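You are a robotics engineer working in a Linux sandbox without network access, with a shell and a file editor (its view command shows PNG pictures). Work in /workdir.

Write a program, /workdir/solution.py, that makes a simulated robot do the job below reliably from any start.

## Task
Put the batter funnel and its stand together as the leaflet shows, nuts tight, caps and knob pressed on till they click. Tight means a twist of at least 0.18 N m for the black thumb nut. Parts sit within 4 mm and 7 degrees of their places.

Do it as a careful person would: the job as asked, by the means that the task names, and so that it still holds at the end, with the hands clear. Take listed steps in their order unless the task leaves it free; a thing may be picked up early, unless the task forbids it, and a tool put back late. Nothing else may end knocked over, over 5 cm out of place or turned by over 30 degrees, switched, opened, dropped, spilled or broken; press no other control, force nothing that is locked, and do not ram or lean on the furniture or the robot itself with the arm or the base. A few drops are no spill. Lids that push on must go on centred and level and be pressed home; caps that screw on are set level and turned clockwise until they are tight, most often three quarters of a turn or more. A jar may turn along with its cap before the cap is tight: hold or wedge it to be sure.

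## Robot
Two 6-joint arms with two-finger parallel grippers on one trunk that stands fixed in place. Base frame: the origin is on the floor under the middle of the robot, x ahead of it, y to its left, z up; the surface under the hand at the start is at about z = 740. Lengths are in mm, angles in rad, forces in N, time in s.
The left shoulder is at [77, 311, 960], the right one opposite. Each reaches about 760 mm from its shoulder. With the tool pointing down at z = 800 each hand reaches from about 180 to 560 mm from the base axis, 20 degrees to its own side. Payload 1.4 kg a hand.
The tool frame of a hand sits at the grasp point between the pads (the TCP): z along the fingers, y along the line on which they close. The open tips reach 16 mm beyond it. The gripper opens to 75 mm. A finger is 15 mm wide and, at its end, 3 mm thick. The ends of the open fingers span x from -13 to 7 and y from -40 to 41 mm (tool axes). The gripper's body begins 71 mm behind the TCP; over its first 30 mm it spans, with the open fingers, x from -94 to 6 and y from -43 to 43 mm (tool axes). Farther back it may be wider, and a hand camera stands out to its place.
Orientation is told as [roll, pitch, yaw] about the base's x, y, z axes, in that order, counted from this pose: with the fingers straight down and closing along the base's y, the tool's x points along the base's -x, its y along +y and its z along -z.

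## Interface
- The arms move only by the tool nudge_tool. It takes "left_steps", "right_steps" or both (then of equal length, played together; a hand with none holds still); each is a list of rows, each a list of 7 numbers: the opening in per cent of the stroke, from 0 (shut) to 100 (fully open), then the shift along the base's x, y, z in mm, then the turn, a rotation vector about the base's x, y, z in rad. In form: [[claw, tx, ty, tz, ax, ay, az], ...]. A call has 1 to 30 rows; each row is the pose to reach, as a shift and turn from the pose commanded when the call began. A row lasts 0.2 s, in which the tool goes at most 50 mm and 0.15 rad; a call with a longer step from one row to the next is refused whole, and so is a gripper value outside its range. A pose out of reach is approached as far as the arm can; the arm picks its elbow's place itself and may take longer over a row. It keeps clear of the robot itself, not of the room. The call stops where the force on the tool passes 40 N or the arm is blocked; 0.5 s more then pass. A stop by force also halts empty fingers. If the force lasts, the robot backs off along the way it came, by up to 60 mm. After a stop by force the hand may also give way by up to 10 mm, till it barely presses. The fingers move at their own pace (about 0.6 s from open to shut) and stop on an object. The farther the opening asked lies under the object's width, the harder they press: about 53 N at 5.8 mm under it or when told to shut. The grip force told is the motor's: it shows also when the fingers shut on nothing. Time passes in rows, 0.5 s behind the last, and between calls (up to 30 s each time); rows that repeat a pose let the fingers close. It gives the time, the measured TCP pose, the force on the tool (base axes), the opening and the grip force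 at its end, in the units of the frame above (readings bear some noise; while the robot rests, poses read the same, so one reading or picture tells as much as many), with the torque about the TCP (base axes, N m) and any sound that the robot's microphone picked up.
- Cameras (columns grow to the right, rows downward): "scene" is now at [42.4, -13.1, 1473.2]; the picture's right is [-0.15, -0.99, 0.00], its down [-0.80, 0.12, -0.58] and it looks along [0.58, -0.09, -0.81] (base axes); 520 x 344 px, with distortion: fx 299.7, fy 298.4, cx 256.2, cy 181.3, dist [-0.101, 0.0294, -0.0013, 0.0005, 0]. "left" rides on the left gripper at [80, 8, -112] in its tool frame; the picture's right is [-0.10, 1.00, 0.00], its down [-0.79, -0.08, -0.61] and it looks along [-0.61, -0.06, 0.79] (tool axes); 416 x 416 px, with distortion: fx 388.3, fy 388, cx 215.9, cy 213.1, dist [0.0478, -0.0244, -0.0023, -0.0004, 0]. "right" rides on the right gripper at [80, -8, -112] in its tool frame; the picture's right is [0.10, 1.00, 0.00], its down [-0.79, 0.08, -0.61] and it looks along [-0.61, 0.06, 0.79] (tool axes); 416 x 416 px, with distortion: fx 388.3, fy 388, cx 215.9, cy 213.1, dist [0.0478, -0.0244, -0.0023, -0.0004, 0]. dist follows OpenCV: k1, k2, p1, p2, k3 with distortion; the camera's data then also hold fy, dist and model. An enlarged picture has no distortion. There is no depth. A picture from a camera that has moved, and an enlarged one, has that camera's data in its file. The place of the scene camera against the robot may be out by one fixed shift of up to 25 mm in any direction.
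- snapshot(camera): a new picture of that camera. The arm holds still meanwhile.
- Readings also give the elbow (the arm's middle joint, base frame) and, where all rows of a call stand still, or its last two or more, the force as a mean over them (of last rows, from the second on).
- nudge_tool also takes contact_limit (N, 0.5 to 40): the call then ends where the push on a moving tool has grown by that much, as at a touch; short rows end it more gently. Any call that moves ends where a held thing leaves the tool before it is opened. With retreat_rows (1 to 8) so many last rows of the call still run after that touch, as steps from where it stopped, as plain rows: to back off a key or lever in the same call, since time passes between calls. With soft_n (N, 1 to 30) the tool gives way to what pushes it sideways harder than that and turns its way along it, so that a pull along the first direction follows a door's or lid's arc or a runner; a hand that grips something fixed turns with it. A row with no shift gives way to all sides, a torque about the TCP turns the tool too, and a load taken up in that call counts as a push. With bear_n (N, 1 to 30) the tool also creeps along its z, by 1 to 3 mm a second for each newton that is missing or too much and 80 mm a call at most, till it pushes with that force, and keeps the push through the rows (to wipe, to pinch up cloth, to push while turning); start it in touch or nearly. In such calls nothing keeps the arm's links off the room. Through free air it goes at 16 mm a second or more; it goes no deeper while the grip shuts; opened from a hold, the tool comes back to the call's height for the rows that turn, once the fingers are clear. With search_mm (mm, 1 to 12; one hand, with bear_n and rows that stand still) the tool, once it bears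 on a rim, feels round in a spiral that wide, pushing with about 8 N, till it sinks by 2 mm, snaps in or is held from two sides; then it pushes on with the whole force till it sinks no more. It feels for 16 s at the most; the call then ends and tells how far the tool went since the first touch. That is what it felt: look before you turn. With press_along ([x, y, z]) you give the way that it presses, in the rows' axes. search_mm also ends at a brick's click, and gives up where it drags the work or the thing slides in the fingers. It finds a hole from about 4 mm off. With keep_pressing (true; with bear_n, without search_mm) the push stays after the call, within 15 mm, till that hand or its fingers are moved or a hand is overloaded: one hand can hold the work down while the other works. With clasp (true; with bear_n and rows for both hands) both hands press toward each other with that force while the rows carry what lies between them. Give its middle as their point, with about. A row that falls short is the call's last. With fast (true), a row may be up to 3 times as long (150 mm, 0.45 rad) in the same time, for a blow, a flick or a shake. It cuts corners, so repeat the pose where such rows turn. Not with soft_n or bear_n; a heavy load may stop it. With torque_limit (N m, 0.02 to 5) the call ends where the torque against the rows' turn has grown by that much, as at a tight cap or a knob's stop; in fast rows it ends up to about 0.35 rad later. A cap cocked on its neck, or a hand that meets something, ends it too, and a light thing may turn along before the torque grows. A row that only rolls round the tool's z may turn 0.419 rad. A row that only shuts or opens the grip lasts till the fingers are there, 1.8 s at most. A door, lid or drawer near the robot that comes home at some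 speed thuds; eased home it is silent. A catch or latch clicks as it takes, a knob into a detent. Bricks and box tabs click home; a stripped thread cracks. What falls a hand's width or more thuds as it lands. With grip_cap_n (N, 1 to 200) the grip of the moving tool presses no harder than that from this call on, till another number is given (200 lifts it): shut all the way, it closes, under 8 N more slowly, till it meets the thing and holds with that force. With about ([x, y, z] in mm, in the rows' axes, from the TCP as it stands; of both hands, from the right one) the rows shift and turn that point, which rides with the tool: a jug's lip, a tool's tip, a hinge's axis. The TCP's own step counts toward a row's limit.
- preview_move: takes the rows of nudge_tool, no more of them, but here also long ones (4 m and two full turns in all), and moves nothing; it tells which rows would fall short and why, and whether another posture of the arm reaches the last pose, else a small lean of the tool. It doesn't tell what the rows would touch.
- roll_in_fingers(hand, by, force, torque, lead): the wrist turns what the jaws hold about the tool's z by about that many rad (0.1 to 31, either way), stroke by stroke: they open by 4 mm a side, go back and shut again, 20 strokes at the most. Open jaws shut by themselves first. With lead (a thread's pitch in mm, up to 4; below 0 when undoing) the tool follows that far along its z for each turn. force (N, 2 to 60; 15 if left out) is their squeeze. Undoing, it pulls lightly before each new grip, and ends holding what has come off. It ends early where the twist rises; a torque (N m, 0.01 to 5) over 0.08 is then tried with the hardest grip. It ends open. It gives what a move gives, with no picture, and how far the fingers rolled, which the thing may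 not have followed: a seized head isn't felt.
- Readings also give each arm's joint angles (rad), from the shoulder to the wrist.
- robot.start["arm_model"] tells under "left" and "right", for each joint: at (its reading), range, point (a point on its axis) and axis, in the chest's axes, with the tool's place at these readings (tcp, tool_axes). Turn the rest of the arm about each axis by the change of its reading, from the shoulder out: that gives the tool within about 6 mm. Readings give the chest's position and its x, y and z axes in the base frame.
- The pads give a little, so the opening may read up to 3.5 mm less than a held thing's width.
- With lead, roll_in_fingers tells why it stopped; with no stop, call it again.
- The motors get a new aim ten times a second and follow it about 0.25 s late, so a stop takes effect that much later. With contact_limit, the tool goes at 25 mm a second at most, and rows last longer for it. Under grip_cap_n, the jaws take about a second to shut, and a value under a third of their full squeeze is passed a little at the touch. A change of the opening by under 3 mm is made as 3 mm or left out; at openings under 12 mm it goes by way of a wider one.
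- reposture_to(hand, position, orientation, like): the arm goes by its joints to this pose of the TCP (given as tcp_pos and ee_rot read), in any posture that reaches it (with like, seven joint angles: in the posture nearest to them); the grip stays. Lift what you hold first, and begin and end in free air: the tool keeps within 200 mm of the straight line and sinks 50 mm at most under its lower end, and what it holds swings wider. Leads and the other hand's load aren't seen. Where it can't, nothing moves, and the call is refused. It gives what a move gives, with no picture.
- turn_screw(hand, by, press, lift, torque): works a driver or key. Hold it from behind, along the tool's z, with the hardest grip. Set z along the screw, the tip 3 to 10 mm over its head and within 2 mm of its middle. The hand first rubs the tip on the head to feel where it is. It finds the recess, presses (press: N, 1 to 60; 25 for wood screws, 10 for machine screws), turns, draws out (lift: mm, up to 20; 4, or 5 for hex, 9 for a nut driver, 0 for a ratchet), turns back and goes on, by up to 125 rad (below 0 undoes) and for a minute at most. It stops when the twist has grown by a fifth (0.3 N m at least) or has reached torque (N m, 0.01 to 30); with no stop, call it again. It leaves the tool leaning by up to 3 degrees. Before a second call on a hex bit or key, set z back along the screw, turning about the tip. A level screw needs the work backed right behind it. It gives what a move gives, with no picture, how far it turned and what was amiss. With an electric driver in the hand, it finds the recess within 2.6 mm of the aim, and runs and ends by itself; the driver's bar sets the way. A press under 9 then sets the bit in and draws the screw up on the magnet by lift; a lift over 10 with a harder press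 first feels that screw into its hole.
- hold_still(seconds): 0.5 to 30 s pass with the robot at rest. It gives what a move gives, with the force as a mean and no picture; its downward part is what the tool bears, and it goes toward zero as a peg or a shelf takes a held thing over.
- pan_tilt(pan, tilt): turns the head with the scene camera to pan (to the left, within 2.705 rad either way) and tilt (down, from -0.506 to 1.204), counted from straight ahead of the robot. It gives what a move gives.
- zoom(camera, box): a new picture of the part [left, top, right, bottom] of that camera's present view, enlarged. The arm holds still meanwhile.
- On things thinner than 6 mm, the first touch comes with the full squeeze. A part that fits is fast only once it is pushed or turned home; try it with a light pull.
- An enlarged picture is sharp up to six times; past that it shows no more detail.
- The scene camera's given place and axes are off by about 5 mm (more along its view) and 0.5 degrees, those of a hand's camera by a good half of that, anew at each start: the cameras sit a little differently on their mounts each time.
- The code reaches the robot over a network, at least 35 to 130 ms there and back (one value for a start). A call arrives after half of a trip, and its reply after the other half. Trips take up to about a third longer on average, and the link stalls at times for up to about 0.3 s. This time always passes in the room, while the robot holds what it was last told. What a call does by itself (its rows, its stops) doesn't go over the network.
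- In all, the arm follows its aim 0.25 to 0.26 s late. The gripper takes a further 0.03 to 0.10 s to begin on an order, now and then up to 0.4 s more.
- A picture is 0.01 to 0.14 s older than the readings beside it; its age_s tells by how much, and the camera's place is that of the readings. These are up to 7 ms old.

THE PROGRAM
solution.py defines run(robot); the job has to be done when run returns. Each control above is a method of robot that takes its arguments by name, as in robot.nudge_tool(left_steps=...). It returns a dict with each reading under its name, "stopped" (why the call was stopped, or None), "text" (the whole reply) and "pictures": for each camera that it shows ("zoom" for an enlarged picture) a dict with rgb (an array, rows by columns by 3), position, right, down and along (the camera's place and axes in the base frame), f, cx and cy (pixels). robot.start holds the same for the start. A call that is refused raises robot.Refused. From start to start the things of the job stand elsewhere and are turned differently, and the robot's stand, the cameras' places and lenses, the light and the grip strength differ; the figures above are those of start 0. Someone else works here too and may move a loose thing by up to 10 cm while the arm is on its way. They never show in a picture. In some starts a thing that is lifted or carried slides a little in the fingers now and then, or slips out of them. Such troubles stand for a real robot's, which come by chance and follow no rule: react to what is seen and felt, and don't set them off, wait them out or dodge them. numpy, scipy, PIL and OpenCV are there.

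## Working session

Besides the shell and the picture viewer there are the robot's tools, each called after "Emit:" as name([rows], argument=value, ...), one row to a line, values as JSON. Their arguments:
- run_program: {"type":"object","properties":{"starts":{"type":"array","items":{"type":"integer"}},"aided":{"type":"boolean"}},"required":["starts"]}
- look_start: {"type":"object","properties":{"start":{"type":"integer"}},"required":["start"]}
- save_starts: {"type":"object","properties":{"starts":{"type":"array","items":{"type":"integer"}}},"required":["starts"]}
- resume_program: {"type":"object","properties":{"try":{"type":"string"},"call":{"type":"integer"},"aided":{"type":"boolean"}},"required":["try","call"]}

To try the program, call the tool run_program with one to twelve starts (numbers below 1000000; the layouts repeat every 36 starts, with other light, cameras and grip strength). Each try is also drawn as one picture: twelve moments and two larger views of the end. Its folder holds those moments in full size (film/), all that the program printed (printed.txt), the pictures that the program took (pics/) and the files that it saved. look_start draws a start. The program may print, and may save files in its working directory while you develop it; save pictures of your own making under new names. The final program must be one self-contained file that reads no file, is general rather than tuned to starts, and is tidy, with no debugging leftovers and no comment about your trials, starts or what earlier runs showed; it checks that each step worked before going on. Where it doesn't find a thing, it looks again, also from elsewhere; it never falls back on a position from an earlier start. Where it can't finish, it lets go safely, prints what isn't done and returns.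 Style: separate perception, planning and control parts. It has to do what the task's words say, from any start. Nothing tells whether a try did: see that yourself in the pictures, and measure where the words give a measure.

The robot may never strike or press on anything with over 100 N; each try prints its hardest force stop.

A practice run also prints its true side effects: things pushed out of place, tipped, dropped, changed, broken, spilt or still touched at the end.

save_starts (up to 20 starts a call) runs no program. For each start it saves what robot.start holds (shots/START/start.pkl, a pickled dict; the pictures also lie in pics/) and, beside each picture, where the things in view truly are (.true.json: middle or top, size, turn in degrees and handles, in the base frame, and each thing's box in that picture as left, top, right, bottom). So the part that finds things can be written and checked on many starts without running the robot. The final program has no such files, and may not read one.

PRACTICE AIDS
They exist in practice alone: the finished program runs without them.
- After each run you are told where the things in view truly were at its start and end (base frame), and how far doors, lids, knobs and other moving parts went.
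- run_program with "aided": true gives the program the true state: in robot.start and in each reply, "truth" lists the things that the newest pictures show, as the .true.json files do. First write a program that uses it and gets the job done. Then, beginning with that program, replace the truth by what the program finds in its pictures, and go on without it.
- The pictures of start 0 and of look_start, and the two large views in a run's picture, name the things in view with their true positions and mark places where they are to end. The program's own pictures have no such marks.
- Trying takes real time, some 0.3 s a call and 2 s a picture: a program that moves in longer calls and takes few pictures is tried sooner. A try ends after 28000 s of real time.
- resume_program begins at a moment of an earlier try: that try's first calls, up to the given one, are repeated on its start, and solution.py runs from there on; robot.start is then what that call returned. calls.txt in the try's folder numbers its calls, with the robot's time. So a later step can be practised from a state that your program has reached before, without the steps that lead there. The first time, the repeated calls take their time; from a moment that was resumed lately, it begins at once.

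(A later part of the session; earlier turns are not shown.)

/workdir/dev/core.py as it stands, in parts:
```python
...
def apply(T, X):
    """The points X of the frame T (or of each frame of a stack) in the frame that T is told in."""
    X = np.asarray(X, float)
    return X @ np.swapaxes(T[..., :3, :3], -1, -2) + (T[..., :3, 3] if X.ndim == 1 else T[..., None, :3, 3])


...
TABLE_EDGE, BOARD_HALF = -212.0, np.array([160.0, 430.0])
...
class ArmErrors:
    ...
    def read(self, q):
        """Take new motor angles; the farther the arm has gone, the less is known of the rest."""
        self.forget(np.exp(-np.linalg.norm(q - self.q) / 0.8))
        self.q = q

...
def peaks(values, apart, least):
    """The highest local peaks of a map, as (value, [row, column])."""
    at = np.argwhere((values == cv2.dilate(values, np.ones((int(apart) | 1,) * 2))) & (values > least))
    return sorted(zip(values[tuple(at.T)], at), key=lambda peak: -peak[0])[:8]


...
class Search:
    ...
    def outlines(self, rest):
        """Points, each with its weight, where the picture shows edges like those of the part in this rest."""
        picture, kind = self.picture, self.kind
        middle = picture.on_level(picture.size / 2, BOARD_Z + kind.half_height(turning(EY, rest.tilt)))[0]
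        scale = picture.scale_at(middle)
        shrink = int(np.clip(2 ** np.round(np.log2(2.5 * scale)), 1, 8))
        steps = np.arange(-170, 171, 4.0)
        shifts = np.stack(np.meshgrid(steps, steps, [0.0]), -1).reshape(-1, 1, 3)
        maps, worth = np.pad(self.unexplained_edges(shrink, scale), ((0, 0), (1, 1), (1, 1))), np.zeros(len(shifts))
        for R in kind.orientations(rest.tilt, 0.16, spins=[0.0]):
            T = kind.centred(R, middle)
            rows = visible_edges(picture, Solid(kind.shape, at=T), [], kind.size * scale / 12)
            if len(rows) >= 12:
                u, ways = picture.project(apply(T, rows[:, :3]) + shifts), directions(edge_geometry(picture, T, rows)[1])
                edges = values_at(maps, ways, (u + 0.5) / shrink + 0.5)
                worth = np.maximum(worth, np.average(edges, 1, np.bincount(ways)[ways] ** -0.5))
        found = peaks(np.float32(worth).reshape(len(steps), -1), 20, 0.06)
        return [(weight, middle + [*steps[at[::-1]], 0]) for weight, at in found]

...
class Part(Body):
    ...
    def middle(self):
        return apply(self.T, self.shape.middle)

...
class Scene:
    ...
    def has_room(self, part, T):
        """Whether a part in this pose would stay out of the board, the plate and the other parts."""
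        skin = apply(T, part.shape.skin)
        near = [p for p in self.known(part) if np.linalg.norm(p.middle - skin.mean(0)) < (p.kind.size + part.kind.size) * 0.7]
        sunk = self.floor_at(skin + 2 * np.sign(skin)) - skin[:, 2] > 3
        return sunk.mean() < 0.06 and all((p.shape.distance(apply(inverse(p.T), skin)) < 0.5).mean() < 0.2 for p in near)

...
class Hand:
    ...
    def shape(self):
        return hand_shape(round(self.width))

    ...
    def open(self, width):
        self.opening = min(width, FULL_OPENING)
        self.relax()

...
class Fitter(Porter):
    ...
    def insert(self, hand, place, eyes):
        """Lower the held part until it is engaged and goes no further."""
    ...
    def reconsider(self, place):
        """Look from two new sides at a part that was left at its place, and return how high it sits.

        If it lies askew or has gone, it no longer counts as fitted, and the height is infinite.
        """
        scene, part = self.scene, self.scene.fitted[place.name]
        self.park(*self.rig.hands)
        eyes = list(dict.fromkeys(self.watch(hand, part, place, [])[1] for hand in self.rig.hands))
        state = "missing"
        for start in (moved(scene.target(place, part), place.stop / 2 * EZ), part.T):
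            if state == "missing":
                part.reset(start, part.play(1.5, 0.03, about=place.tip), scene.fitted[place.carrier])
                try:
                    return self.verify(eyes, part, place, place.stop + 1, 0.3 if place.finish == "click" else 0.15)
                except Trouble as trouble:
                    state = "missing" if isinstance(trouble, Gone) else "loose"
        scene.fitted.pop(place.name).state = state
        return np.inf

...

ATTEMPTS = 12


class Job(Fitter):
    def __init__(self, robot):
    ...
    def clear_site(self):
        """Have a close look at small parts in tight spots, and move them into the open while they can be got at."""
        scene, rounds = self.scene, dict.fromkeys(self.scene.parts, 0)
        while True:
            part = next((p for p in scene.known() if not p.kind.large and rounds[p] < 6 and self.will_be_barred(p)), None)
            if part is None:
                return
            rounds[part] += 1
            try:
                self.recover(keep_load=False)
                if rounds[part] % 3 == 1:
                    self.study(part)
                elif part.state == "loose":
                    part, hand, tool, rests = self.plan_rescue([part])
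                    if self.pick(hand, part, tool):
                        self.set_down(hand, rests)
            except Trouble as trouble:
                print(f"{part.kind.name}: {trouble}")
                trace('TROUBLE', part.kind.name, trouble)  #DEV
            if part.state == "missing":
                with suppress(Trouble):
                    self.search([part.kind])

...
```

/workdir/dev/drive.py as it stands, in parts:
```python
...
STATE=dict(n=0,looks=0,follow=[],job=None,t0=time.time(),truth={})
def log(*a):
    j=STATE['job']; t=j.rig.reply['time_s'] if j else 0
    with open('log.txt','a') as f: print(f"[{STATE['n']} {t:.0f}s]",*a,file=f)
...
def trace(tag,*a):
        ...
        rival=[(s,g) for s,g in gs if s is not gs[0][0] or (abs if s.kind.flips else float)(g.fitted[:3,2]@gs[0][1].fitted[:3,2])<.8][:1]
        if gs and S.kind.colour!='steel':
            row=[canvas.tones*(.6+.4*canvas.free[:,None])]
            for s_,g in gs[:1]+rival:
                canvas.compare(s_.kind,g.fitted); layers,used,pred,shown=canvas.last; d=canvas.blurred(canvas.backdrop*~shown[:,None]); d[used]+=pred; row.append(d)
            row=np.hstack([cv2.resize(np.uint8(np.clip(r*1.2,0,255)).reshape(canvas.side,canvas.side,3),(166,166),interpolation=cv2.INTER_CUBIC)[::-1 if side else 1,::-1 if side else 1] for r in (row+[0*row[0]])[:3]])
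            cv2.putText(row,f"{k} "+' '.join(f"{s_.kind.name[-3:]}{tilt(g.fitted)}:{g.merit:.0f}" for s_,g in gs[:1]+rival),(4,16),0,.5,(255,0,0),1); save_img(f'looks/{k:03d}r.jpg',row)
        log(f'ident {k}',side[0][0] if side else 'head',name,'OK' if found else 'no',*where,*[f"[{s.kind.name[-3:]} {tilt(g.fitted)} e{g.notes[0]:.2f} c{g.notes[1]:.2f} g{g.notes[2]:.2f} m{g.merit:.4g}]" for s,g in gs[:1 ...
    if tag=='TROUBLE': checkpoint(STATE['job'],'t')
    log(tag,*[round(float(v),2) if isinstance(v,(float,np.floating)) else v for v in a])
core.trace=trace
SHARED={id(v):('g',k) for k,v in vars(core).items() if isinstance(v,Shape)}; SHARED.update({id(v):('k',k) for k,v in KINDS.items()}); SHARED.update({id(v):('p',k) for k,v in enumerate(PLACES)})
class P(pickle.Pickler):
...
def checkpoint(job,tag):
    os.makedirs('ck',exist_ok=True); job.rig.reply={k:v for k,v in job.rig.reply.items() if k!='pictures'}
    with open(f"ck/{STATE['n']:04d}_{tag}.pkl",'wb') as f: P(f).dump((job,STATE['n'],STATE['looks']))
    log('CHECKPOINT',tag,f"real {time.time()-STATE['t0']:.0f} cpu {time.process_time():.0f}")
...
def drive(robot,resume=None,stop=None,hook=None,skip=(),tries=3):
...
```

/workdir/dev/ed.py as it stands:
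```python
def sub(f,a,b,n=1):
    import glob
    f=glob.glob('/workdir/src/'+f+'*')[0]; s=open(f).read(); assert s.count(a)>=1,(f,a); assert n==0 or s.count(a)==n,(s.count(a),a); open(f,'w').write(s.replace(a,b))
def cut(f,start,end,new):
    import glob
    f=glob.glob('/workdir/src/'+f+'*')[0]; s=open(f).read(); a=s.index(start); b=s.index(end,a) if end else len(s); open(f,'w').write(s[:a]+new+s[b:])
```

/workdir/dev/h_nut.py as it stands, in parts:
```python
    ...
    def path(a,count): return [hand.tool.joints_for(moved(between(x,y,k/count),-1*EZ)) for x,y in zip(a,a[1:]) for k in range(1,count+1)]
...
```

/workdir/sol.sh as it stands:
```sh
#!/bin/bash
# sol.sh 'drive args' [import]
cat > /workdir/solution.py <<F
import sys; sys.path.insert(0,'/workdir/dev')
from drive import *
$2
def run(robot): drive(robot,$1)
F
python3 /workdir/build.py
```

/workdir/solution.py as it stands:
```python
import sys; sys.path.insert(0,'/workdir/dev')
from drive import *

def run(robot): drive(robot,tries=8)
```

```bash
cd /workdir && python3 - <<'E'
import sys; sys.path.insert(0,'dev')
from ed import *
sub('f_','''        found = peaks(np.float32(worth).reshape(len(steps), -1), 20, 0.06)
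''','''        worth *= middle[0] + shifts[:, 0, 0] > TABLE_EDGE
        found = peaks(np.float32(worth).reshape(len(steps), -1), 20, 0.06)
''')
sub('g_','''        """Whether a part in this pose would stay out of the board, the plate and the other parts."""
        skin = apply(T, part.shape.skin)
''','''        """Whether a part in this pose would be on the table, and stay out of the board, the plate and the other parts."""
        skin = apply(T, part.shape.skin)
        if skin[:, 0].mean() < TABLE_EDGE - 5:
            return False
''')
sub('j_','''ATTEMPTS = 12
''','''ATTEMPTS = 12
# A fit or a plan that comes out empty is a setback like any other: the next attempt starts from new pictures.
SETBACKS = (Trouble, IndexError, ValueError)
''')
sub('j_','''            except Trouble as trouble:
                print(f"{part.kind.name}: {trouble}")
                trace('TROUBLE', part.kind.name, trouble)  #DEV
''','''            except SETBACKS as trouble:
                print(f"{part.kind.name}: {trouble}")
                trace('TROUBLE', part.kind.name, trouble)  #DEV
''')
sub('j_','''            except Trouble as trouble:
                print(f"{place.name}: {trouble}")
''','''            except SETBACKS as trouble:
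                print(f"{place.name}: {trouble}")
''')
sub('j_','''    except Trouble as trouble:
        print(f"Stopped''','''    except SETBACKS as trouble:
        print(f"Stopped''')
sub('j_','with suppress(Trouble):','with suppress(*SETBACKS):',0)
s=open('dev/drive.py').read()
s=s.replace("    if tag=='TROUBLE': checkpoint(STATE['job'],'t')\n","    if tag=='TROUBLE':\n        checkpoint(STATE['job'],'t')\n        if not isinstance(a[-1],Trouble): log('BUG Error',traceback.format_exc())\n")
open('dev/drive.py','w').write(s)
E
./sol.sh "tries=8"
```

```text
2980 lines
```

Emit:
run_program(starts=[18,19,20,21,22,23,24,25,26,27,28,29])

```text
start 18: the program ran to its end; ended at 7934 s after 5716 calls; force stops 2, the hardest at 47 N; side effects: dropper nozzle is still touched; picture: runs/048_start18/film.png
truly, at the start (base frame, mm): stand leg middle [510.0, 405.0, 828.0], turned -90.0 degrees; stand leg middle [510.0, 347.0, 828.0], turned -90.0 degrees; stand leg middle [510.0, 289.0, 828.0], turned -90.0 degrees; drip cup middle [521.0, 231.0, 763.0], turned 54.0 degrees; narrow nozzle middle [185.0, -116.0, 750.0], turned -122.0 degrees; wide nozzle middle [521.0, -194.0, 763.0], turned 1.0 degrees; carrier ring middle [363.0, 330.0, 785.0], turned -90.0 degrees; steel batter funnel middle [484.0, -341.0, 815.0], turned -66.0 degrees; valve rod middle [500.0, -135.0, 832.0], turned -90.0 degrees; valve spring middle [282.0, -133.0, 765.0], turned -46.0 degrees; valve bridge middle [340.0, -290.0, 765.0], turned -90.0 degrees; leg cap middle [211.0, 78.0, 749.0], turned -92.0 degrees; leg cap middle [353.0, 192.0, 759.0], turned -118.0 degrees; leg cap middle [234.0, -61.0, 759.0], turned -169.0 degrees; black thumb nut middle [270.0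, -250.0, 759.0], turned -90.0 degrees; black thumb nut middle [289.0, -398.0, 759.0], turned 35.0 degrees
truly, at the end (base frame, mm): stand leg middle [275.0, 676.0, 828.0], turned -81.0 degrees; stand leg middle [285.0, 619.0, 828.0], turned -76.0 degrees; stand leg middle [291.0, 573.0, 828.0], turned -59.0 degrees; drip cup middle [418.0, 282.0, 751.0], turned 94.0 degrees; wide nozzle middle [274.0, 122.0, 763.0], turned 103.0 degrees; carrier ring middle [149.0, 581.0, 785.0], turned -71.0 degrees; steel batter funnel middle [529.0, -296.0, 777.0], turned -73.0 degrees; valve rod middle [282.0, 191.0, 775.0], turned -129.0 degrees; valve bridge middle [265.0, -5.0, 765.0], turned -59.0 degrees; leg cap middle [238.0, 467.0, 761.0], turned -80.0 degrees; valve knob middle [285.0, 70.0, 763.0], turned 159.0 degrees; enamel foot plate middle [192.0, 281.0, 771.0], turned -82.0 degrees; bamboo parts board middle [206.0, 282.0, 758.0], turned -82.0 degrees; dish towel middle [581.0, 598.0, 769.0], its own corners [[681.0, 522.0, 741.0], [543.0, 596.0, 741.0], [429.0, 584.0, 747.0], [680.0, 590.0, 786.0]], 16% lying open
wide nozzle: it can't be made out in the fingers
wide nozzle: stopped in row 4 (right hand): the force on the tool passed its limit at 47 N (the readings are from after the stop); the commanded pose is now the measured one
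wide nozzle: it can't be made out in the fingers
wide nozzle: stopped in row 8 (right hand): the force on the tool passed its limit at 43 N (the readings are from after the stop); the commanded pose is now the measured one
wide nozzle: it can't be made out in the fingers
wide nozzle: it doesn't sit right
narrow nozzle: it is nowhere to be seen
narrow nozzle: it is nowhere to be seen
narrow nozzle: it is nowhere to be seen
narrow nozzle: it is nowhere to be seen
narrow nozzle: it is nowhere to be seen
narrow nozzle: it is nowhere to be seen
narrow nozzle: it is nowhere to be seen
narrow nozzle: it is nowhere to be seen
drip cup: it isn't where it was seen
drip cup: it is nowhere to be seen
drip cup: it is nowhere to be seen
drip cup: it is nowhere to be seen
drip cup: it is nowhere to be seen
drip cup: it is nowhere to be seen
drip cup: it is nowhere to be seen
drip cup: it is nowhere to be seen
far leg: the fingers don't get round it
far leg: it isn't where it was seen
far leg: no hand can bring it to its place
far leg: it isn't where it was seen
far leg: no hand can bring it to its place
far leg: the fingers missed it
far leg: it isn't where it was seen
far leg: it isn't where it was seen
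failed

start 19: the program ran to its end; ended at 2751 s after 1845 calls; force stops 0; side effects: none; picture: runs/048_start19/film.png
truly, at the start (base frame, mm): stand leg middle [510.0, 255.0, 828.0], turned -90.0 degrees; stand leg middle [510.0, 197.0, 828.0], turned -90.0 degrees; stand leg middle [510.0, 139.0, 828.0], turned -90.0 degrees; drip cup middle [485.0, 28.0, 763.0], turned -127.0 degrees; narrow nozzle middle [286.0, -333.0, 763.0], turned 65.0 degrees; wide nozzle middle [226.0, -403.0, 763.0], turned 35.0 degrees; carrier ring middle [363.0, 180.0, 785.0], turned -90.0 degrees; steel batter funnel middle [485.0, -469.0, 815.0], turned -72.0 degrees; valve rod middle [500.0, -285.0, 832.0], turned -90.0 degrees; valve spring middle [434.0, -336.0, 765.0], turned -141.0 degrees; valve bridge middle [340.0, -440.0, 765.0], turned -90.0 degrees; leg cap middle [313.0, 12.0, 759.0], turned -163.0 degrees; leg cap middle [242.0, -128.0, 759.0], turned 79.0 degrees; black thumb nut middle [270.0, -400.0, 759.0], turned -90.0 degrees; black thumb nut middle [292.0, -548.0, 759.0], turned 21.0 degrees; valve knob middle [343.0, -320.0, 763.0], turned -158.0 degrees
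truly, at the end (base frame, mm): stand leg middle [332.0, -76.0, 842.0], turned -128.0 degrees; stand leg middle [332.0, -184.0, 842.0], turned -127.0 degrees; stand leg middle [461.0, -129.0, 842.0], turned -114.0 degrees; drip cup middle [384.0, -130.0, 777.0], turned -141.0 degrees; narrow nozzle middle [287.0, -106.0, 777.0], turned -9.0 degrees; wide nozzle middle [287.0, -154.0, 777.0], turned 142.0 degrees; carrier ring middle [394.0, -130.0, 925.0], turned -90.0 degrees; steel batter funnel middle [385.0, -131.0, 866.0], turned -109.0 degrees; valve rod middle [385.0, -131.0, 885.0], turned -57.0 degrees; valve bridge middle [384.0, -130.0, 922.0], turned 90.0 degrees; leg cap middle [461.0, -129.0, 916.0], turned 144.0 degrees; leg cap middle [332.0, -76.0, 916.0], turned 22.0 degrees; leg cap middle [332.0, -184.0, 916.0], turned 78.0 degrees; black thumb nut middle [386.0, -206.0, 943.0], turned -99.0 degrees; black thumb nut middle [385.0, -54.0, 942.0], turned 180.0 degrees; valve knob middle [384.0, -131.0, 964.0], turned -173.0 degrees
funnel: the fingers missed it
funnel: it isn't where it was seen
funnel: stopped in row 1 (right hand): the arm was blocked (hand on something outside); the commanded pose is now the measured one
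funnel: stopped in row 1 (right hand): the arm was blocked (hand on something outside); the commanded pose is now the measured one
right thumb nut: it doesn't go in
done

start 20: the program ran to its end; ended at 3305 s after 1826 calls; force stops 1, the hardest at 79 N; side effects: dropper cap is still touched; picture: runs/048_start20/film.png
truly, at the start (base frame, mm): stand leg middle [610.0, 355.0, 828.0], turned -90.0 degrees; stand leg middle [610.0, 297.0, 828.0], turned -90.0 degrees; stand leg middle [610.0, 239.0, 828.0], turned -90.0 degrees; drip cup middle [533.0, 150.0, 763.0], turned 94.0 degrees; narrow nozzle middle [333.0, -44.0, 763.0], turned 70.0 degrees; wide nozzle middle [372.0, 92.0, 763.0], turned 75.0 degrees; carrier ring middle [463.0, 280.0, 785.0], turned -90.0 degrees; steel batter funnel middle [530.0, -407.0, 815.0], turned 0.0 degrees; valve rod middle [600.0, -185.0, 832.0], turned -90.0 degrees; valve spring middle [432.0, -267.0, 765.0], turned -40.0 degrees; valve bridge middle [397.0, -419.0, 760.0], turned -90.0 degrees; leg cap middle [567.0, 210.0, 759.0], turned 164.0 degrees; leg cap middle [398.0, 163.0, 759.0], turned -116.0 degrees; leg cap middle [348.0, 237.0, 759.0], turned 127.0 degrees; black thumb nut middle [337.0, -436.0, 759.0], turned -139.0 degrees; valve knob middle [340.0, -268.0, 763.0], turned -129.0 degrees
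truly, at the end (base frame, mm): stand leg middle [604.0, 262.0, 842.0], turned 154.0 degrees; stand leg middle [645.0, 128.0, 842.0], turned -172.0 degrees; stand leg middle [522.0, 196.0, 842.0], turned -173.0 degrees; drip cup middle [597.0, 188.0, 777.0], turned 38.0 degrees; narrow nozzle middle [555.0, 279.0, 777.0], turned 58.0 degrees; wide nozzle middle [518.0, 249.0, 777.0], turned -24.0 degrees; carrier ring middle [560.0, 186.0, 904.0], turned -169.0 degrees; steel batter funnel middle [490.0, -289.0, 783.0], turned -10.0 degrees; valve rod middle [551.0, -20.0, 832.0], turned -99.0 degrees; valve spring middle [383.0, -83.0, 765.0], turned -42.0 degrees; valve bridge middle [345.0, -430.0, 753.0], turned -49.0 degrees; leg cap middle [561.0, -27.0, 937.0], turned 135.0 degrees; leg cap middle [324.0, 424.0, 759.0], turned 123.0 degrees; black thumb nut middle [654.0, -347.0, 747.0], turned 29.0 degrees; black thumb nut middle [283.0, -248.0, 759.0], turned -142.0 degrees; valve knob middle [294.0, -80.0, 763.0], turned -131.0 degrees
cap on the far leg: it isn't where it was seen
cap on the far leg: it can't be made out in the fingers
cap on the far leg: stopped in row 15 (left hand): the force on the tool passed its limit at 79 N (the readings are from after the stop); the commanded pose is now the measured one
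cap on the far leg: it can't be made out in the fingers
cap on the far leg: it can't be made out in the fingers
cap on the far leg: it can't be made out in the fingers
cap on the far leg: it can't be made out in the fingers
cap on the far leg: it can't be made out in the fingers
failed

start 21: the program ran to its end; ended at 1082 s after 1064 calls; force stops 0; side effects: none; picture: runs/048_start21/film.png
truly, at the start (base frame, mm): stand leg middle [660.0, 355.0, 828.0], turned -90.0 degrees; drip cup middle [366.0, 50.0, 760.0], turned 177.0 degrees; narrow nozzle middle [378.0, -283.0, 763.0], turned -67.0 degrees; wide nozzle middle [395.0, -179.0, 763.0], turned -81.0 degrees; carrier ring middle [513.0, 280.0, 785.0], turned -90.0 degrees; steel batter funnel middle [605.0, -340.0, 815.0], turned -90.0 degrees; valve rod middle [650.0, -185.0, 832.0], turned -90.0 degrees; valve spring middle [506.0, -210.0, 765.0], turned -142.0 degrees; valve bridge middle [490.0, -340.0, 765.0], turned -90.0 degrees; leg cap middle [394.0, 247.0, 759.0], turned -39.0 degrees; leg cap middle [433.0, 165.0, 759.0], turned -70.0 degrees; leg cap middle [391.0, 175.0, 759.0], turned 121.0 degrees; black thumb nut middle [447.0, -307.0, 759.0], turned -48.0 degrees; black thumb nut middle [385.0, -376.0, 759.0], turned -63.0 degrees; valve knob middle [726.0, -303.0, 753.0], turned 85.0 degrees; enamel foot plate middle [523.0, -30.0, 771.0], turned -90.0 degrees
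truly, at the end (base frame, mm): stand leg middle [481.0, 24.0, 842.0], turned -121.0 degrees; stand leg middle [611.0, -30.0, 842.0], turned -126.0 degrees; stand leg middle [481.0, -83.0, 842.0], turned -134.0 degrees; drip cup middle [534.0, -30.0, 777.0], turned 146.0 degrees; narrow nozzle middle [437.0, -5.0, 777.0], turned -35.0 degrees; wide nozzle middle [437.0, -55.0, 777.0], turned -67.0 degrees; carrier ring middle [544.0, -30.0, 925.0], turned -90.0 degrees; steel batter funnel middle [578.0, -202.0, 789.0], turned -113.0 degrees; valve rod middle [656.0, -179.0, 832.0], turned -88.0 degrees; valve spring middle [506.0, -210.0, 765.0], turned -142.0 degrees; valve bridge middle [423.0, -339.0, 765.0], turned -91.0 degrees; leg cap middle [481.0, -83.0, 916.0], turned -11.0 degrees; leg cap middle [481.0, 24.0, 916.0], turned -146.0 degrees; leg cap middle [611.0, -30.0, 916.0], turned 141.0 degrees; black thumb nut middle [447.0, -307.0, 759.0], turned -48.0 degrees; black thumb nut middle [385.0, -376.0, 759.0], turned -63.0 degrees
drip cup: it doesn't go in
cap on the far leg: it isn't where it was seen
cap on the far leg: it isn't where it was seen
cap on the far leg: it isn't where it was seen
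cap on the far leg: it isn't where it was seen
funnel: stopped in row 8 (right hand): the held thing left the tool; the commanded pose is now the measured one
funnel: no hand can bring it to its place
funnel: no hand can bring it to its place
funnel: no hand can bring it to its place
funnel: no hand can bring it to its place
funnel: no hand can bring it to its place
funnel: no hand can bring it to its place
funnel: no hand can bring it to its place
failed

start 22: the program ran to its end; ended at 1247 s after 990 calls; force stops 0; side effects: none; picture: runs/048_start22/film.png
truly, at the start (base frame, mm): stand leg middle [510.0, 305.0, 828.0], turned -90.0 degrees; stand leg middle [510.0, 247.0, 828.0], turned -90.0 degrees; stand leg middle [510.0, 189.0, 828.0], turned -90.0 degrees; drip cup middle [489.0, 92.0, 763.0], turned 3.0 degrees; narrow nozzle middle [192.0, -193.0, 749.0], turned -94.0 degrees; wide nozzle middle [238.0, -288.0, 763.0], turned 3.0 degrees; carrier ring middle [363.0, 230.0, 785.0], turned -90.0 degrees; steel batter funnel middle [454.0, -433.0, 815.0], turned -73.0 degrees; valve spring middle [228.0, -253.0, 765.0], turned -103.0 degrees; valve bridge middle [340.0, -390.0, 765.0], turned -90.0 degrees; leg cap middle [577.0, 271.0, 747.0], turned 31.0 degrees; leg cap middle [226.0, 105.0, 759.0], turned 17.0 degrees; leg cap middle [210.0, 32.0, 747.0], turned 129.0 degrees; black thumb nut middle [270.0, -350.0, 759.0], turned -90.0 degrees; black thumb nut middle [243.0, -393.0, 759.0], turned 47.0 degrees; valve knob middle [271.0, -219.0, 763.0], turned 55.0 degrees
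truly, at the end (base frame, mm): stand leg middle [461.0, -80.0, 842.0], turned -137.0 degrees; stand leg middle [331.0, -134.0, 842.0], turned -137.0 degrees; stand leg middle [331.0, -26.0, 842.0], turned -121.0 degrees; drip cup middle [386.0, -80.0, 777.0], turned -13.0 degrees; narrow nozzle middle [287.0, -56.0, 777.0], turned -174.0 degrees; wide nozzle middle [287.0, -103.0, 777.0], turned -9.0 degrees; carrier ring middle [394.0, -80.0, 925.0], turned -90.0 degrees; steel batter funnel middle [551.0, -547.0, 777.0], turned -50.0 degrees; valve rod middle [500.0, -235.0, 832.0], turned -90.0 degrees; valve spring middle [228.0, -253.0, 765.0], turned -103.0 degrees; valve bridge middle [340.0, -390.0, 765.0], turned -90.0 degrees; leg cap middle [331.0, -134.0, 916.0], turned -75.0 degrees; leg cap middle [461.0, -80.0, 916.0], turned -14.0 degrees; leg cap middle [331.0, -26.0, 916.0], turned -98.0 degrees; black thumb nut middle [270.0, -350.0, 759.0], turned -90.0 degrees; black thumb nut middle [243.0, -393.0, 759.0], turned 47.0 degrees
wide nozzle: it isn't where it was seen
right leg: stopped in row 6 (left hand): the arm was blocked; the commanded pose is now the measured one
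funnel: it isn't where it was seen
funnel: no hand can bring it to its place
funnel: no hand can bring it to its place
funnel: no hand can bring it to its place
funnel: no hand can bring it to its place
funnel: no hand can bring it to its place
funnel: no hand can bring it to its place
funnel: no hand can bring it to its place
failed

start 23: the program ran to its end; ended at 1746 s after 1267 calls; force stops 0; side effects: none; picture: runs/048_start23/film.png
truly, at the start (base frame, mm): stand leg middle [560.0, 455.0, 828.0], turned -90.0 degrees; stand leg middle [560.0, 339.0, 828.0], turned -90.0 degrees; drip cup middle [441.0, 221.0, 763.0], turned -24.0 degrees; narrow nozzle middle [284.0, -23.0, 763.0], turned 38.0 degrees; wide nozzle middle [237.0, -101.0, 750.0], turned 85.0 degrees; carrier ring middle [413.0, 380.0, 785.0], turned -90.0 degrees; steel batter funnel middle [505.0, -240.0, 815.0], turned -90.0 degrees; valve rod middle [550.0, -85.0, 832.0], turned -90.0 degrees; valve spring middle [357.0, -74.0, 765.0], turned -91.0 degrees; valve bridge middle [409.0, -244.0, 765.0], turned -86.0 degrees; leg cap middle [241.0, 272.0, 747.0], turned -18.0 degrees; leg cap middle [556.0, 252.0, 759.0], turned 5.0 degrees; leg cap middle [426.0, -96.0, 759.0], turned 72.0 degrees; black thumb nut middle [324.0, -302.0, 759.0], turned -118.0 degrees; valve knob middle [285.0, 99.0, 763.0], turned 23.0 degrees; enamel foot plate middle [422.0, 70.0, 771.0], turned -90.0 degrees
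truly, at the end (base frame, mm): stand leg middle [381.0, 124.0, 842.0], turned -141.0 degrees; stand leg middle [381.0, 16.0, 842.0], turned -141.0 degrees; drip cup middle [436.0, 71.0, 777.0], turned -40.0 degrees; narrow nozzle middle [337.0, 95.0, 777.0], turned 67.0 degrees; wide nozzle middle [337.0, 46.0, 777.0], turned -99.0 degrees; carrier ring middle [444.0, 70.0, 925.0], turned -90.0 degrees; steel batter funnel middle [434.0, 71.0, 866.0], turned -90.0 degrees; valve rod middle [434.0, 71.0, 885.0], turned -75.0 degrees; valve bridge middle [434.0, 71.0, 925.0], turned -90.0 degrees; leg cap middle [382.0, 16.0, 916.0], turned 111.0 degrees; leg cap middle [511.0, 71.0, 916.0], turned -66.0 degrees; leg cap middle [381.0, 124.0, 916.0], turned 138.0 degrees; black thumb nut middle [435.0, -6.0, 945.0], turned 56.0 degrees; black thumb nut middle [435.0, 146.0, 945.0], turned -21.0 degrees; valve knob middle [435.0, 71.0, 965.0], turned 67.0 degrees
cap on the left leg: the fingers missed it
done

start 24: the program ran to its end; ended at 4740 s after 2690 calls; force stops 0; side effects: dropper cap on the floor; dropper cap on the floor; dropper leg is still touched; dropper leg is still touched; picture: runs/048_start24/film.png
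truly, at the start (base frame, mm): stand leg middle [610.0, 305.0, 828.0], turned -90.0 degrees; stand leg middle [610.0, 247.0, 828.0], turned -90.0 degrees; stand leg middle [610.0, 189.0, 828.0], turned -90.0 degrees; drip cup middle [606.0, 70.0, 763.0], turned -42.0 degrees; narrow nozzle middle [294.0, -108.0, 750.0], turned 90.0 degrees; wide nozzle middle [466.0, -281.0, 763.0], turned 36.0 degrees; carrier ring middle [463.0, 230.0, 785.0], turned -90.0 degrees; steel batter funnel middle [601.0, -432.0, 815.0], turned 21.0 degrees; valve rod middle [600.0, -235.0, 832.0], turned -90.0 degrees; valve spring middle [442.0, 82.0, 765.0], turned -79.0 degrees; valve bridge middle [391.0, -493.0, 760.0], turned -154.0 degrees; leg cap middle [340.0, 94.0, 759.0], turned 56.0 degrees; leg cap middle [290.0, 42.0, 747.0], turned -16.0 degrees; leg cap middle [328.0, 161.0, 759.0], turned -74.0 degrees; black thumb nut middle [339.0, -357.0, 759.0], turned 95.0 degrees; black thumb nut middle [370.0, -410.0, 759.0], turned -90.0 degrees
truly, at the end (base frame, mm): stand leg middle [305.0, -67.0, 846.0], turned -110.0 degrees; stand leg middle [184.0, -27.0, 799.0], turned -130.0 degrees; stand leg middle [189.0, -134.0, 801.0], turned -100.0 degrees; drip cup middle [258.0, -75.0, 758.0], turned -66.0 degrees; carrier ring middle [203.0, -175.0, 747.0], turned -24.0 degrees; steel batter funnel middle [637.0, -541.0, 782.0], turned 3.0 degrees; valve rod middle [629.0, -265.0, 832.0], turned -87.0 degrees; valve spring middle [411.0, 121.0, 765.0], turned -151.0 degrees; valve bridge middle [402.0, -517.0, 760.0], turned -172.0 degrees; leg cap middle [540.0, -78.0, 759.0], turned -146.0 degrees; black thumb nut middle [375.0, -401.0, 759.0], turned 98.0 degrees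; black thumb nut middle [409.0, -452.0, 759.0], turned -87.0 degrees; valve knob middle [656.0, -322.0, 763.0], turned 127.0 degrees
narrow nozzle: it isn't where it was seen
cap on the far leg: it isn't where it was seen
cap on the far leg: it isn't where it was seen
cap on the far leg: it can't be made out in the fingers
cap on the far leg: it isn't seen at its place
cap on the far leg: it isn't where it was seen
cap on the far leg: it isn't where it was seen
cap on the far leg: it isn't where it was seen
cap on the far leg: no hand can bring it to its place
failed

start 25: the program ran to its end; ended at 883 s after 832 calls; force stops 0; side effects: none; picture: runs/048_start25/film.png
truly, at the start (base frame, mm): stand leg middle [510.0, 355.0, 828.0], turned -90.0 degrees; stand leg middle [510.0, 239.0, 828.0], turned -90.0 degrees; drip cup middle [298.0, 124.0, 763.0], turned -171.0 degrees; narrow nozzle middle [538.0, -183.0, 763.0], turned -72.0 degrees; wide nozzle middle [235.0, -39.0, 763.0], turned 163.0 degrees; carrier ring middle [363.0, 280.0, 785.0], turned -90.0 degrees; steel batter funnel middle [494.0, -411.0, 815.0], turned -150.0 degrees; valve rod middle [500.0, -185.0, 832.0], turned -90.0 degrees; valve spring middle [204.0, -180.0, 746.0], turned -103.0 degrees; valve bridge middle [340.0, -340.0, 765.0], turned -90.0 degrees; leg cap middle [237.0, -91.0, 759.0], turned -94.0 degrees; leg cap middle [534.0, 148.0, 759.0], turned 160.0 degrees; leg cap middle [258.0, -163.0, 759.0], turned 70.0 degrees; black thumb nut middle [270.0, -300.0, 759.0], turned -90.0 degrees; black thumb nut middle [242.0, -414.0, 759.0], turned -178.0 degrees; valve knob middle [323.0, -213.0, 763.0], turned 5.0 degrees
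truly, at the end (base frame, mm): stand leg middle [331.0, -84.0, 842.0], turned -164.0 degrees; stand leg middle [461.0, -30.0, 842.0], turned -135.0 degrees; stand leg middle [331.0, 24.0, 842.0], turned -134.0 degrees; drip cup middle [386.0, -29.0, 777.0], turned 165.0 degrees; narrow nozzle middle [287.0, -6.0, 777.0], turned -66.0 degrees; wide nozzle middle [286.0, -53.0, 777.0], turned 119.0 degrees; carrier ring middle [394.0, -30.0, 925.0], turned -90.0 degrees; steel batter funnel middle [507.0, -484.0, 782.0], turned -180.0 degrees; valve rod middle [500.0, -185.0, 832.0], turned -90.0 degrees; valve spring middle [204.0, -180.0, 746.0], turned -103.0 degrees; valve bridge middle [340.0, -340.0, 765.0], turned -90.0 degrees; leg cap middle [331.0, -84.0, 916.0], turned -124.0 degrees; leg cap middle [331.0, 24.0, 916.0], turned -171.0 degrees; leg cap middle [461.0, -30.0, 916.0], turned 69.0 degrees; black thumb nut middle [270.0, -300.0, 759.0], turned -90.0 degrees; black thumb nut middle [242.0, -414.0, 759.0], turned -178.0 degrees
drip cup: it doesn't go in
drip cup: this grip doesn't reach its place
funnel: it isn't where it was seen
funnel: stopped in row 11 (right hand): the arm was blocked; the commanded pose is now the measured one
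funnel: stopped in row 4 (right hand): the arm was blocked (forearm on something outside); the commanded pose is now the measured one
funnel: stopped in row 3 (right hand): the arm was blocked; the commanded pose is now the measured one
funnel: stopped in row 3 (right hand): the arm was blocked; the commanded pose is now the measured one
funnel: stopped in row 3 (right hand): the arm was blocked; the commanded pose is now the measured one
funnel: stopped in row 4 (right hand): the arm was blocked (forearm on something outside); the commanded pose is now the measured one
funnel: stopped in row 4 (right hand): the arm was blocked (forearm on something outside); the commanded pose is now the measured one
failed

start 26: the program ran to its end; ended at 81 s after 53 calls; force stops 0; side effects: none; picture: runs/048_start26/film.png
truly, at the start (base frame, mm): stand leg middle [610.0, 139.0, 828.0], turned -90.0 degrees; drip cup middle [465.0, 47.0, 763.0], turned 167.0 degrees; wide nozzle middle [280.0, -233.0, 749.0], turned -9.0 degrees; carrier ring middle [463.0, 180.0, 785.0], turned -90.0 degrees; steel batter funnel middle [578.0, -497.0, 815.0], turned 146.0 degrees; valve rod middle [600.0, -285.0, 832.0], turned -90.0 degrees; valve spring middle [348.0, -360.0, 765.0], turned -127.0 degrees; valve bridge middle [440.0, -440.0, 765.0], turned -90.0 degrees; leg cap middle [576.0, 58.0, 759.0], turned 20.0 degrees; leg cap middle [309.0, -95.0, 749.0], turned -80.0 degrees; leg cap middle [292.0, 88.0, 747.0], turned 165.0 degrees; black thumb nut middle [370.0, -400.0, 759.0], turned -90.0 degrees; black thumb nut middle [332.0, -543.0, 759.0], turned -88.0 degrees; valve knob middle [438.0, -312.0, 763.0], turned 53.0 degrees; enamel foot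 plate middle [473.0, -130.0, 771.0], turned -90.0 degrees; bamboo parts board middle [485.0, -130.0, 758.0], turned -90.0 degrees
truly, at the end (base frame, mm): stand leg middle [610.0, 255.0, 828.0], turned -90.0 degrees; stand leg middle [610.0, 197.0, 828.0], turned -90.0 degrees; stand leg middle [610.0, 139.0, 828.0], turned -90.0 degrees; drip cup middle [465.0, 47.0, 763.0], turned 167.0 degrees; narrow nozzle middle [521.0, -337.0, 763.0], turned -59.0 degrees; wide nozzle middle [280.0, -233.0, 749.0], turned -9.0 degrees; carrier ring middle [463.0, 180.0, 785.0], turned -90.0 degrees; steel batter funnel middle [578.0, -497.0, 815.0], turned 146.0 degrees; valve rod middle [600.0, -285.0, 832.0], turned -90.0 degrees; valve spring middle [348.0, -360.0, 765.0], turned -127.0 degrees; valve bridge middle [440.0, -440.0, 765.0], turned -90.0 degrees; leg cap middle [576.0, 58.0, 759.0], turned 20.0 degrees; leg cap middle [309.0, -95.0, 749.0], turned -80.0 degrees; black thumb nut middle [370.0, -400.0, 759.0], turned -90.0 degrees; black thumb nut middle [332.0, -543.0, 759.0], turned -88.0 degrees; valve knob middle [438.0, -312.0, 763.0], turned 53.0 degrees
failed

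start 27: the program ran to its end; ended at 825 s after 841 calls; force stops 0; side effects: dropper funnel is still touched; picture: runs/048_start27/film.png
truly, at the start (base frame, mm): stand leg middle [610.0, 305.0, 828.0], turned -90.0 degrees; stand leg middle [610.0, 247.0, 828.0], turned -90.0 degrees; stand leg middle [610.0, 189.0, 828.0], turned -90.0 degrees; drip cup middle [338.0, 217.0, 763.0], turned 81.0 degrees; narrow nozzle middle [335.0, -189.0, 763.0], turned 53.0 degrees; wide nozzle middle [477.0, -270.0, 763.0], turned 33.0 degrees; carrier ring middle [463.0, 230.0, 785.0], turned -90.0 degrees; steel batter funnel middle [581.0, -411.0, 815.0], turned 136.0 degrees; valve rod middle [600.0, -235.0, 832.0], turned -90.0 degrees; valve spring middle [472.0, -221.0, 765.0], turned 171.0 degrees; valve bridge middle [440.0, -390.0, 765.0], turned -90.0 degrees; leg cap middle [536.0, 82.0, 759.0], turned -69.0 degrees; leg cap middle [332.0, -145.0, 759.0], turned 128.0 degrees; black thumb nut middle [370.0, -350.0, 759.0], turned -90.0 degrees; black thumb nut middle [347.0, -424.0, 759.0], turned -43.0 degrees; valve knob middle [329.0, 22.0, 763.0], turned -156.0 degrees
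truly, at the end (base frame, mm): stand leg middle [561.0, -80.0, 842.0], turned -132.0 degrees; stand leg middle [431.0, -134.0, 842.0], turned -134.0 degrees; stand leg middle [431.0, -26.0, 842.0], turned -120.0 degrees; drip cup middle [486.0, -81.0, 777.0], turned 51.0 degrees; narrow nozzle middle [387.0, -56.0, 777.0], turned 52.0 degrees; wide nozzle middle [387.0, -104.0, 777.0], turned 50.0 degrees; carrier ring middle [494.0, -80.0, 925.0], turned -90.0 degrees; steel batter funnel middle [489.0, -83.0, 904.0], turned -169.0 degrees; valve rod middle [600.0, -235.0, 832.0], turned -90.0 degrees; valve spring middle [472.0, -221.0, 765.0], turned 171.0 degrees; valve bridge middle [440.0, -390.0, 765.0], turned -90.0 degrees; leg cap middle [431.0, -26.0, 916.0], turned -54.0 degrees; leg cap middle [431.0, -134.0, 916.0], turned 42.0 degrees; leg cap middle [562.0, -80.0, 916.0], turned 100.0 degrees; black thumb nut middle [370.0, -350.0, 759.0], turned -90.0 degrees; black thumb nut middle [347.0, -424.0, 759.0], turned -43.0 degrees
drip cup: stopped in row 3 (right hand): the held thing left the tool; the commanded pose is now the measured one
funnel: a pose is out of reach
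funnel: a pose is out of reach
funnel: there is no room to set it down
funnel: a pose is out of reach
funnel: there is no room to set it down
funnel: a pose is out of reach
funnel: there is no room to set it down
funnel: a pose is out of reach
failed

start 28: the program ran to its end; ended at 976 s after 861 calls; force stops 0; side effects: dropper funnel is still touched; picture: runs/048_start28/film.png
truly, at the start (base frame, mm): stand leg middle [560.0, 239.0, 828.0], turned -90.0 degrees; drip cup middle [505.0, 140.0, 763.0], turned -90.0 degrees; narrow nozzle middle [284.0, -123.0, 763.0], turned 42.0 degrees; wide nozzle middle [438.0, -198.0, 763.0], turned -5.0 degrees; carrier ring middle [413.0, 280.0, 785.0], turned -90.0 degrees; steel batter funnel middle [530.0, -361.0, 815.0], turned -6.0 degrees; valve rod middle [550.0, -185.0, 832.0], turned -90.0 degrees; valve spring middle [259.0, -278.0, 746.0], turned 64.0 degrees; valve bridge middle [390.0, -340.0, 765.0], turned -90.0 degrees; leg cap middle [423.0, 118.0, 759.0], turned 143.0 degrees; leg cap middle [332.0, 171.0, 759.0], turned -2.0 degrees; leg cap middle [568.0, 121.0, 759.0], turned -178.0 degrees; black thumb nut middle [330.0, -310.0, 759.0], turned -19.0 degrees; black thumb nut middle [339.0, -394.0, 759.0], turned 61.0 degrees; enamel foot plate middle [423.0, -30.0, 771.0], turned -90.0 degrees; bamboo parts board middle [435.0, -30.0, 758.0], turned -90.0 degrees
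truly, at the end (base frame, mm): stand leg middle [382.0, 24.0, 842.0], turned -131.0 degrees; stand leg middle [512.0, -29.0, 842.0], turned -127.0 degrees; stand leg middle [382.0, -83.0, 842.0], turned -125.0 degrees; drip cup middle [435.0, -30.0, 777.0], turned -121.0 degrees; narrow nozzle middle [338.0, -5.0, 777.0], turned 70.0 degrees; wide nozzle middle [338.0, -53.0, 777.0], turned 25.0 degrees; carrier ring middle [444.0, -29.0, 925.0], turned -90.0 degrees; steel batter funnel middle [438.0, -22.0, 990.0], turned 38.0 degrees; valve rod middle [550.0, -185.0, 832.0], turned -90.0 degrees; valve spring middle [259.0, -278.0, 746.0], turned 64.0 degrees; valve bridge middle [390.0, -340.0, 765.0], turned -90.0 degrees; leg cap middle [381.0, 24.0, 916.0], turned 88.0 degrees; leg cap middle [512.0, -29.0, 916.0], turned -71.0 degrees; leg cap middle [381.0, -83.0, 916.0], turned 148.0 degrees; black thumb nut middle [330.0, -310.0, 759.0], turned -19.0 degrees; black thumb nut middle [339.0, -394.0, 759.0], turned 61.0 degrees
funnel: it doesn't go in
funnel: there is no room to set it down
funnel: there is no room to set it down
funnel: there is no room to set it down
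funnel: there is no room to set it down
funnel: there is no room to set it down
funnel: there is no room to set it down
funnel: there is no room to set it down
failed

start 29: the program ran to its end; ended at 2016 s after 1587 calls; force stops 0; side effects: none; picture: runs/048_start29/film.png
truly, at the start (base frame, mm): stand leg middle [510.0, 347.0, 828.0], turned -90.0 degrees; stand leg middle [510.0, 289.0, 828.0], turned -90.0 degrees; drip cup middle [534.0, 178.0, 763.0], turned -174.0 degrees; narrow nozzle middle [450.0, -140.0, 763.0], turned 179.0 degrees; wide nozzle middle [191.0, -281.0, 749.0], turned 131.0 degrees; carrier ring middle [363.0, 330.0, 785.0], turned -90.0 degrees; steel batter funnel middle [478.0, -387.0, 815.0], turned -153.0 degrees; valve rod middle [500.0, -135.0, 832.0], turned -90.0 degrees; valve spring middle [244.0, -84.0, 765.0], turned -10.0 degrees; valve bridge middle [340.0, -290.0, 765.0], turned -90.0 degrees; leg cap middle [234.0, 255.0, 759.0], turned 18.0 degrees; leg cap middle [192.0, 190.0, 747.0], turned 58.0 degrees; black thumb nut middle [278.0, -260.0, 759.0], turned -59.0 degrees; black thumb nut middle [243.0, -338.0, 759.0], turned 175.0 degrees; valve knob middle [333.0, -162.0, 763.0], turned 1.0 degrees; enamel foot plate middle [372.0, 20.0, 771.0], turned -90.0 degrees
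truly, at the end (base frame, mm): stand leg middle [461.0, 21.0, 842.0], turned -148.0 degrees; stand leg middle [332.0, -34.0, 842.0], turned -128.0 degrees; stand leg middle [331.0, 74.0, 842.0], turned -131.0 degrees; drip cup middle [386.0, 20.0, 777.0], turned 141.0 degrees; narrow nozzle middle [287.0, 44.0, 777.0], turned -127.0 degrees; wide nozzle middle [191.0, -281.0, 749.0], turned 131.0 degrees; carrier ring middle [394.0, 21.0, 925.0], turned -89.0 degrees; steel batter funnel middle [385.0, 21.0, 866.0], turned -89.0 degrees; valve rod middle [385.0, 21.0, 885.0], turned -58.0 degrees; valve bridge middle [385.0, 21.0, 925.0], turned -90.0 degrees; leg cap middle [330.0, 74.0, 916.0], turned 112.0 degrees; leg cap middle [332.0, -34.0, 916.0], turned -157.0 degrees; leg cap middle [461.0, 23.0, 916.0], turned 6.0 degrees; black thumb nut middle [384.0, 97.0, 945.0], turned -24.0 degrees; black thumb nut middle [386.0, -55.0, 945.0], turned -64.0 degrees; valve knob middle [385.0, 21.0, 965.0], turned 45.0 degrees
wide nozzle: no hand can bring it to its place
wide nozzle: no hand can bring it to its place
wide nozzle: no hand can bring it to its place
wide nozzle: no hand can bring it to its place
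thumb nut: it isn't where it was seen
wide nozzle: no hand can bring it to its place
wide nozzle: the fingers don't get round it
wide nozzle: the fingers don't get round it
wide nozzle: the fingers don't get round it
wide nozzle: the fingers don't get round it
wide nozzle: the fingers don't get round it
wide nozzle: the fingers don't get round it
wide nozzle: the fingers don't get round it
funnel: it doesn't sit right
done
```

```bash
cd /workdir
tail -12 runs/048_start26/log.txt | cut -c1-140; grep -h "BUG" -A12 runs/048_*/log.txt | head -30; for s in 19 22 25; do echo "--- $s"; grep -E "funnel" runs/048_start$s/log.txt | grep -v CHECK | head -12 | cut -c1-150; done
```

```text
[53 81s] look 33 l 0.82 s1.9 PLATE:0.82/483/29.2
[53 81s] Traceback (most recent call last):
  File "/workdir/dev/drive.py", line 85, in drive
    job=STATE['job']=Job(robot); job.prepare(); log('MISSING',[p.kind.name for p in job.scene.parts if p.state=='missing']); checkpoint(job,
                                 ~~~~~~~~~~~^^
  File "/workdir/dev/core.py", line 2407, in prepare
    self.calibrate(hand)
    ~~~~~~~~~~~~~~^^^^^^
  File "/workdir/dev/core.py", line 2432, in calibrate
    raise Trouble(f"the {hand.side} camera doesn't find the plate")
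core.Trouble: the left camera doesn't find the plate

--- 19
[14 8s] ident 10 head funnel no [  72.1 -309.9  814.9] [nel 2 e0.29 c0.00 g0.85 m0.2905]
[15 8s] ident 11 head funnel no [  70.5 -311.   813.7] [nel 7 e0.31 c0.11 g0.83 m0.3053]
[32 8s] ident 13 head funnel no [-110.7 -259.8  796. ] [nel 64 e0.64 c0.25 g0.90 m0.6188] [nel 64 e0.39 c0.00 g0.88 m0.3697]
[33 8s] ident 14 head funnel no [  93.  -396.2  788.8] [nel 65 e0.50 c0.12 g0.84 m0.4815] [nel 62 e0.32 c0.18 g0.82 m0.3117]
[34 8s] ident 15 head funnel no [-108.3 -294.4  790.6] [nel 64 e0.70 c0.09 g0.86 m0.6697]
[35 8s] ident 16 head funnel no [-104.4 -361.8  788.7] [nel 61 e0.41 c0.26 g0.67 m0.3946] [nel 62 e0.41 c0.00 g0.86 m0.392]
[88 137s] ident 56 r funnel no [ 290.3 -299.   775.6] [nel 61 e0.28 c0.19 g0.51 m0.2687] [nel 60 e0.26 c0.00 g0.76 m0.2535]
[89 137s] ident 57 r funnel no [ 277.8 -424.5  785.6] [nel 60 e0.31 c0.00 g0.98 m0.2965] [nel 61 e0.13 c0.00 g0.89 m0.1241]
[90 137s] ident 58 r funnel no [ 185.2 -437.6  770.1] [nel 58 e0.25 c0.00 g0.99 m0.2444] [nel 59 e0.20 c0.00 g0.80 m0.1902]
[91 137s] ident 59 r funnel no [ 131.  -351.   795.4] [nel 70 e0.31 c0.25 g0.87 m0.297] [nel 68 e0.29 c0.17 g0.92 m0.2798]
[95 153s] ident 61 r funnel no [-203.4   34.3  779.1] [nel 61 e0.44 c0.00 g0.36 m0.4209]
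[96 153s] ident 62 r funnel no [-219.7  239.4  778.8] [nel 64 e0.45 c0.20 g0.41 m0.4279]
--- 22
[14 7s] ident 10 head funnel no [  66.4 -308.1  814.1] [nel 2 e0.40 c0.18 g0.86 m0.3996]
[15 7s] ident 11 head funnel no [  63.3 -309.8  814.3] [nel 7 e0.40 c0.21 g0.87 m0.4017]
[32 7s] ident 13 head funnel OK [-113.2 -241.7  787.6] [nel 67 e0.59 c0.33 g0.82 m0.5679] [nel 61 e0.57 c0.45 g0.93 m0.5469]
[33 7s] ident 14 head funnel no [-104.2 -333.6  783.6] [nel 65 e0.56 c0.11 g0.88 m0.5388] [nel 60 e0.43 c0.24 g0.86 m0.415]
[92 165s] ident 56 r funnel no [-108.2 -242.8  790. ] [nel 67 e0.16 c0.00 g0.43 m0.1665]
[123 184s] ident 84 head funnel no [  67.7 -308.2  814.3] [nel 0 e0.38 c0.10 g0.86 m0.3847]
[124 184s] ident 85 head funnel no [  65.1 -308.9  815. ] [nel 4 e0.41 c0.18 g0.87 m0.4144]
[140 184s] ident 86 head funnel no [ 167.2 -455.4  777.4] [nel 67 e0.42 c0.23 g0.83 m0.4028] [nel 64 e0.38 c0.16 g0.86 m0.3656]
[141 184s] ident 87 head funnel no [ -82.3 -131.5  788.5] [nel 63 e0.47 c0.34 g0.98 m0.4506] [nel 63 e0.38 c0.20 g0.98 m0.3616]
[142 184s] ident 88 head funnel no [   8.7 -346.8  790.5] [nel 56 e0.54 c0.26 g0.89 m0.5137] [nel 66 e0.53 c0.24 g0.92 m0.5134]
[143 184s] ident 89 head funnel no [-134.  -293.3  793. ] [nel 65 e0.59 c0.24 g0.80 m0.5669]
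[146 230s] ident 90 r funnel no [-116.2 -314.8  795.2] [nel 64 e0.60 c0.21 g0.77 m0.5753] [nel 59 e0.35 c0.06 g0.80 m0.3322]
--- 25
[14 8s] ident 10 head funnel no [  66.2 -308.5  814.4] [nel 0 e0.28 c0.00 g0.90 m0.2829]
[15 8s] ident 11 head funnel no [  66.9 -307.3  814.7] [nel 1 e0.26 c0.00 g0.90 m0.2593]
[32 8s] ident 13 head funnel no [-141.5  203.2  795. ] [nel 65 e0.49 c0.15 g0.90 m0.4724] [nel 65 e0.35 c0.00 g0.59 m0.3343]
[33 8s] ident 14 head funnel no [ -92.3 -356.   786.3] [nel 57 e0.46 c0.20 g0.90 m0.4448] [nel 63 e0.46 c0.28 g0.89 m0.4373]
[34 8s] ident 15 head funnel no [ -83.3 -150.8  786.3] [nel 64 e0.33 c0.06 g1.01 m0.321] [nel 54 e0.31 c0.00 g0.80 m0.2981]
[35 8s] ident 16 head funnel no [-134.2 -283.2  789.5] [nel 64 e0.57 c0.04 g0.85 m0.5433] [nel 62 e0.48 c0.20 g0.74 m0.4597]
[74 125s] ident 42 r funnel no [-153.4 -244.5  784.9] [nel 60 e0.51 c0.39 g0.74 m0.4864] [nel 64 e0.50 c0.09 g0.64 m0.484]
[75 125s] ident 43 r funnel no [-140.1 -300.3  789.1] [nel 64 e0.65 c0.15 g0.74 m0.6195] [nel 63 e0.42 c0.29 g0.70 m0.3991]
[76 125s] ident 44 r funnel no [-142.7 -353.8  796.2] [nel 64 e0.63 c0.39 g0.53 m0.6027]
[77 125s] ident 45 r funnel no [-109.8 -187.6  790. ] [nel 61 e0.49 c0.27 g0.56 m0.4721] [nel 62 e0.41 c0.20 g0.54 m0.3959]
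[82 143s] ident 47 l funnel no [-165.9  186.9  778. ] [nel 68 e0.45 c0.20 g0.56 m0.4278] [nel 65 e0.44 c0.17 g0.58 m0.4247]
[83 143s] ident 48 l funnel no [-164.8  245.9  780. ] [nel 60 e0.54 c0.35 g0.63 m0.52] [nel 61 e0.44 c0.30 g0.40 m0.426]
```

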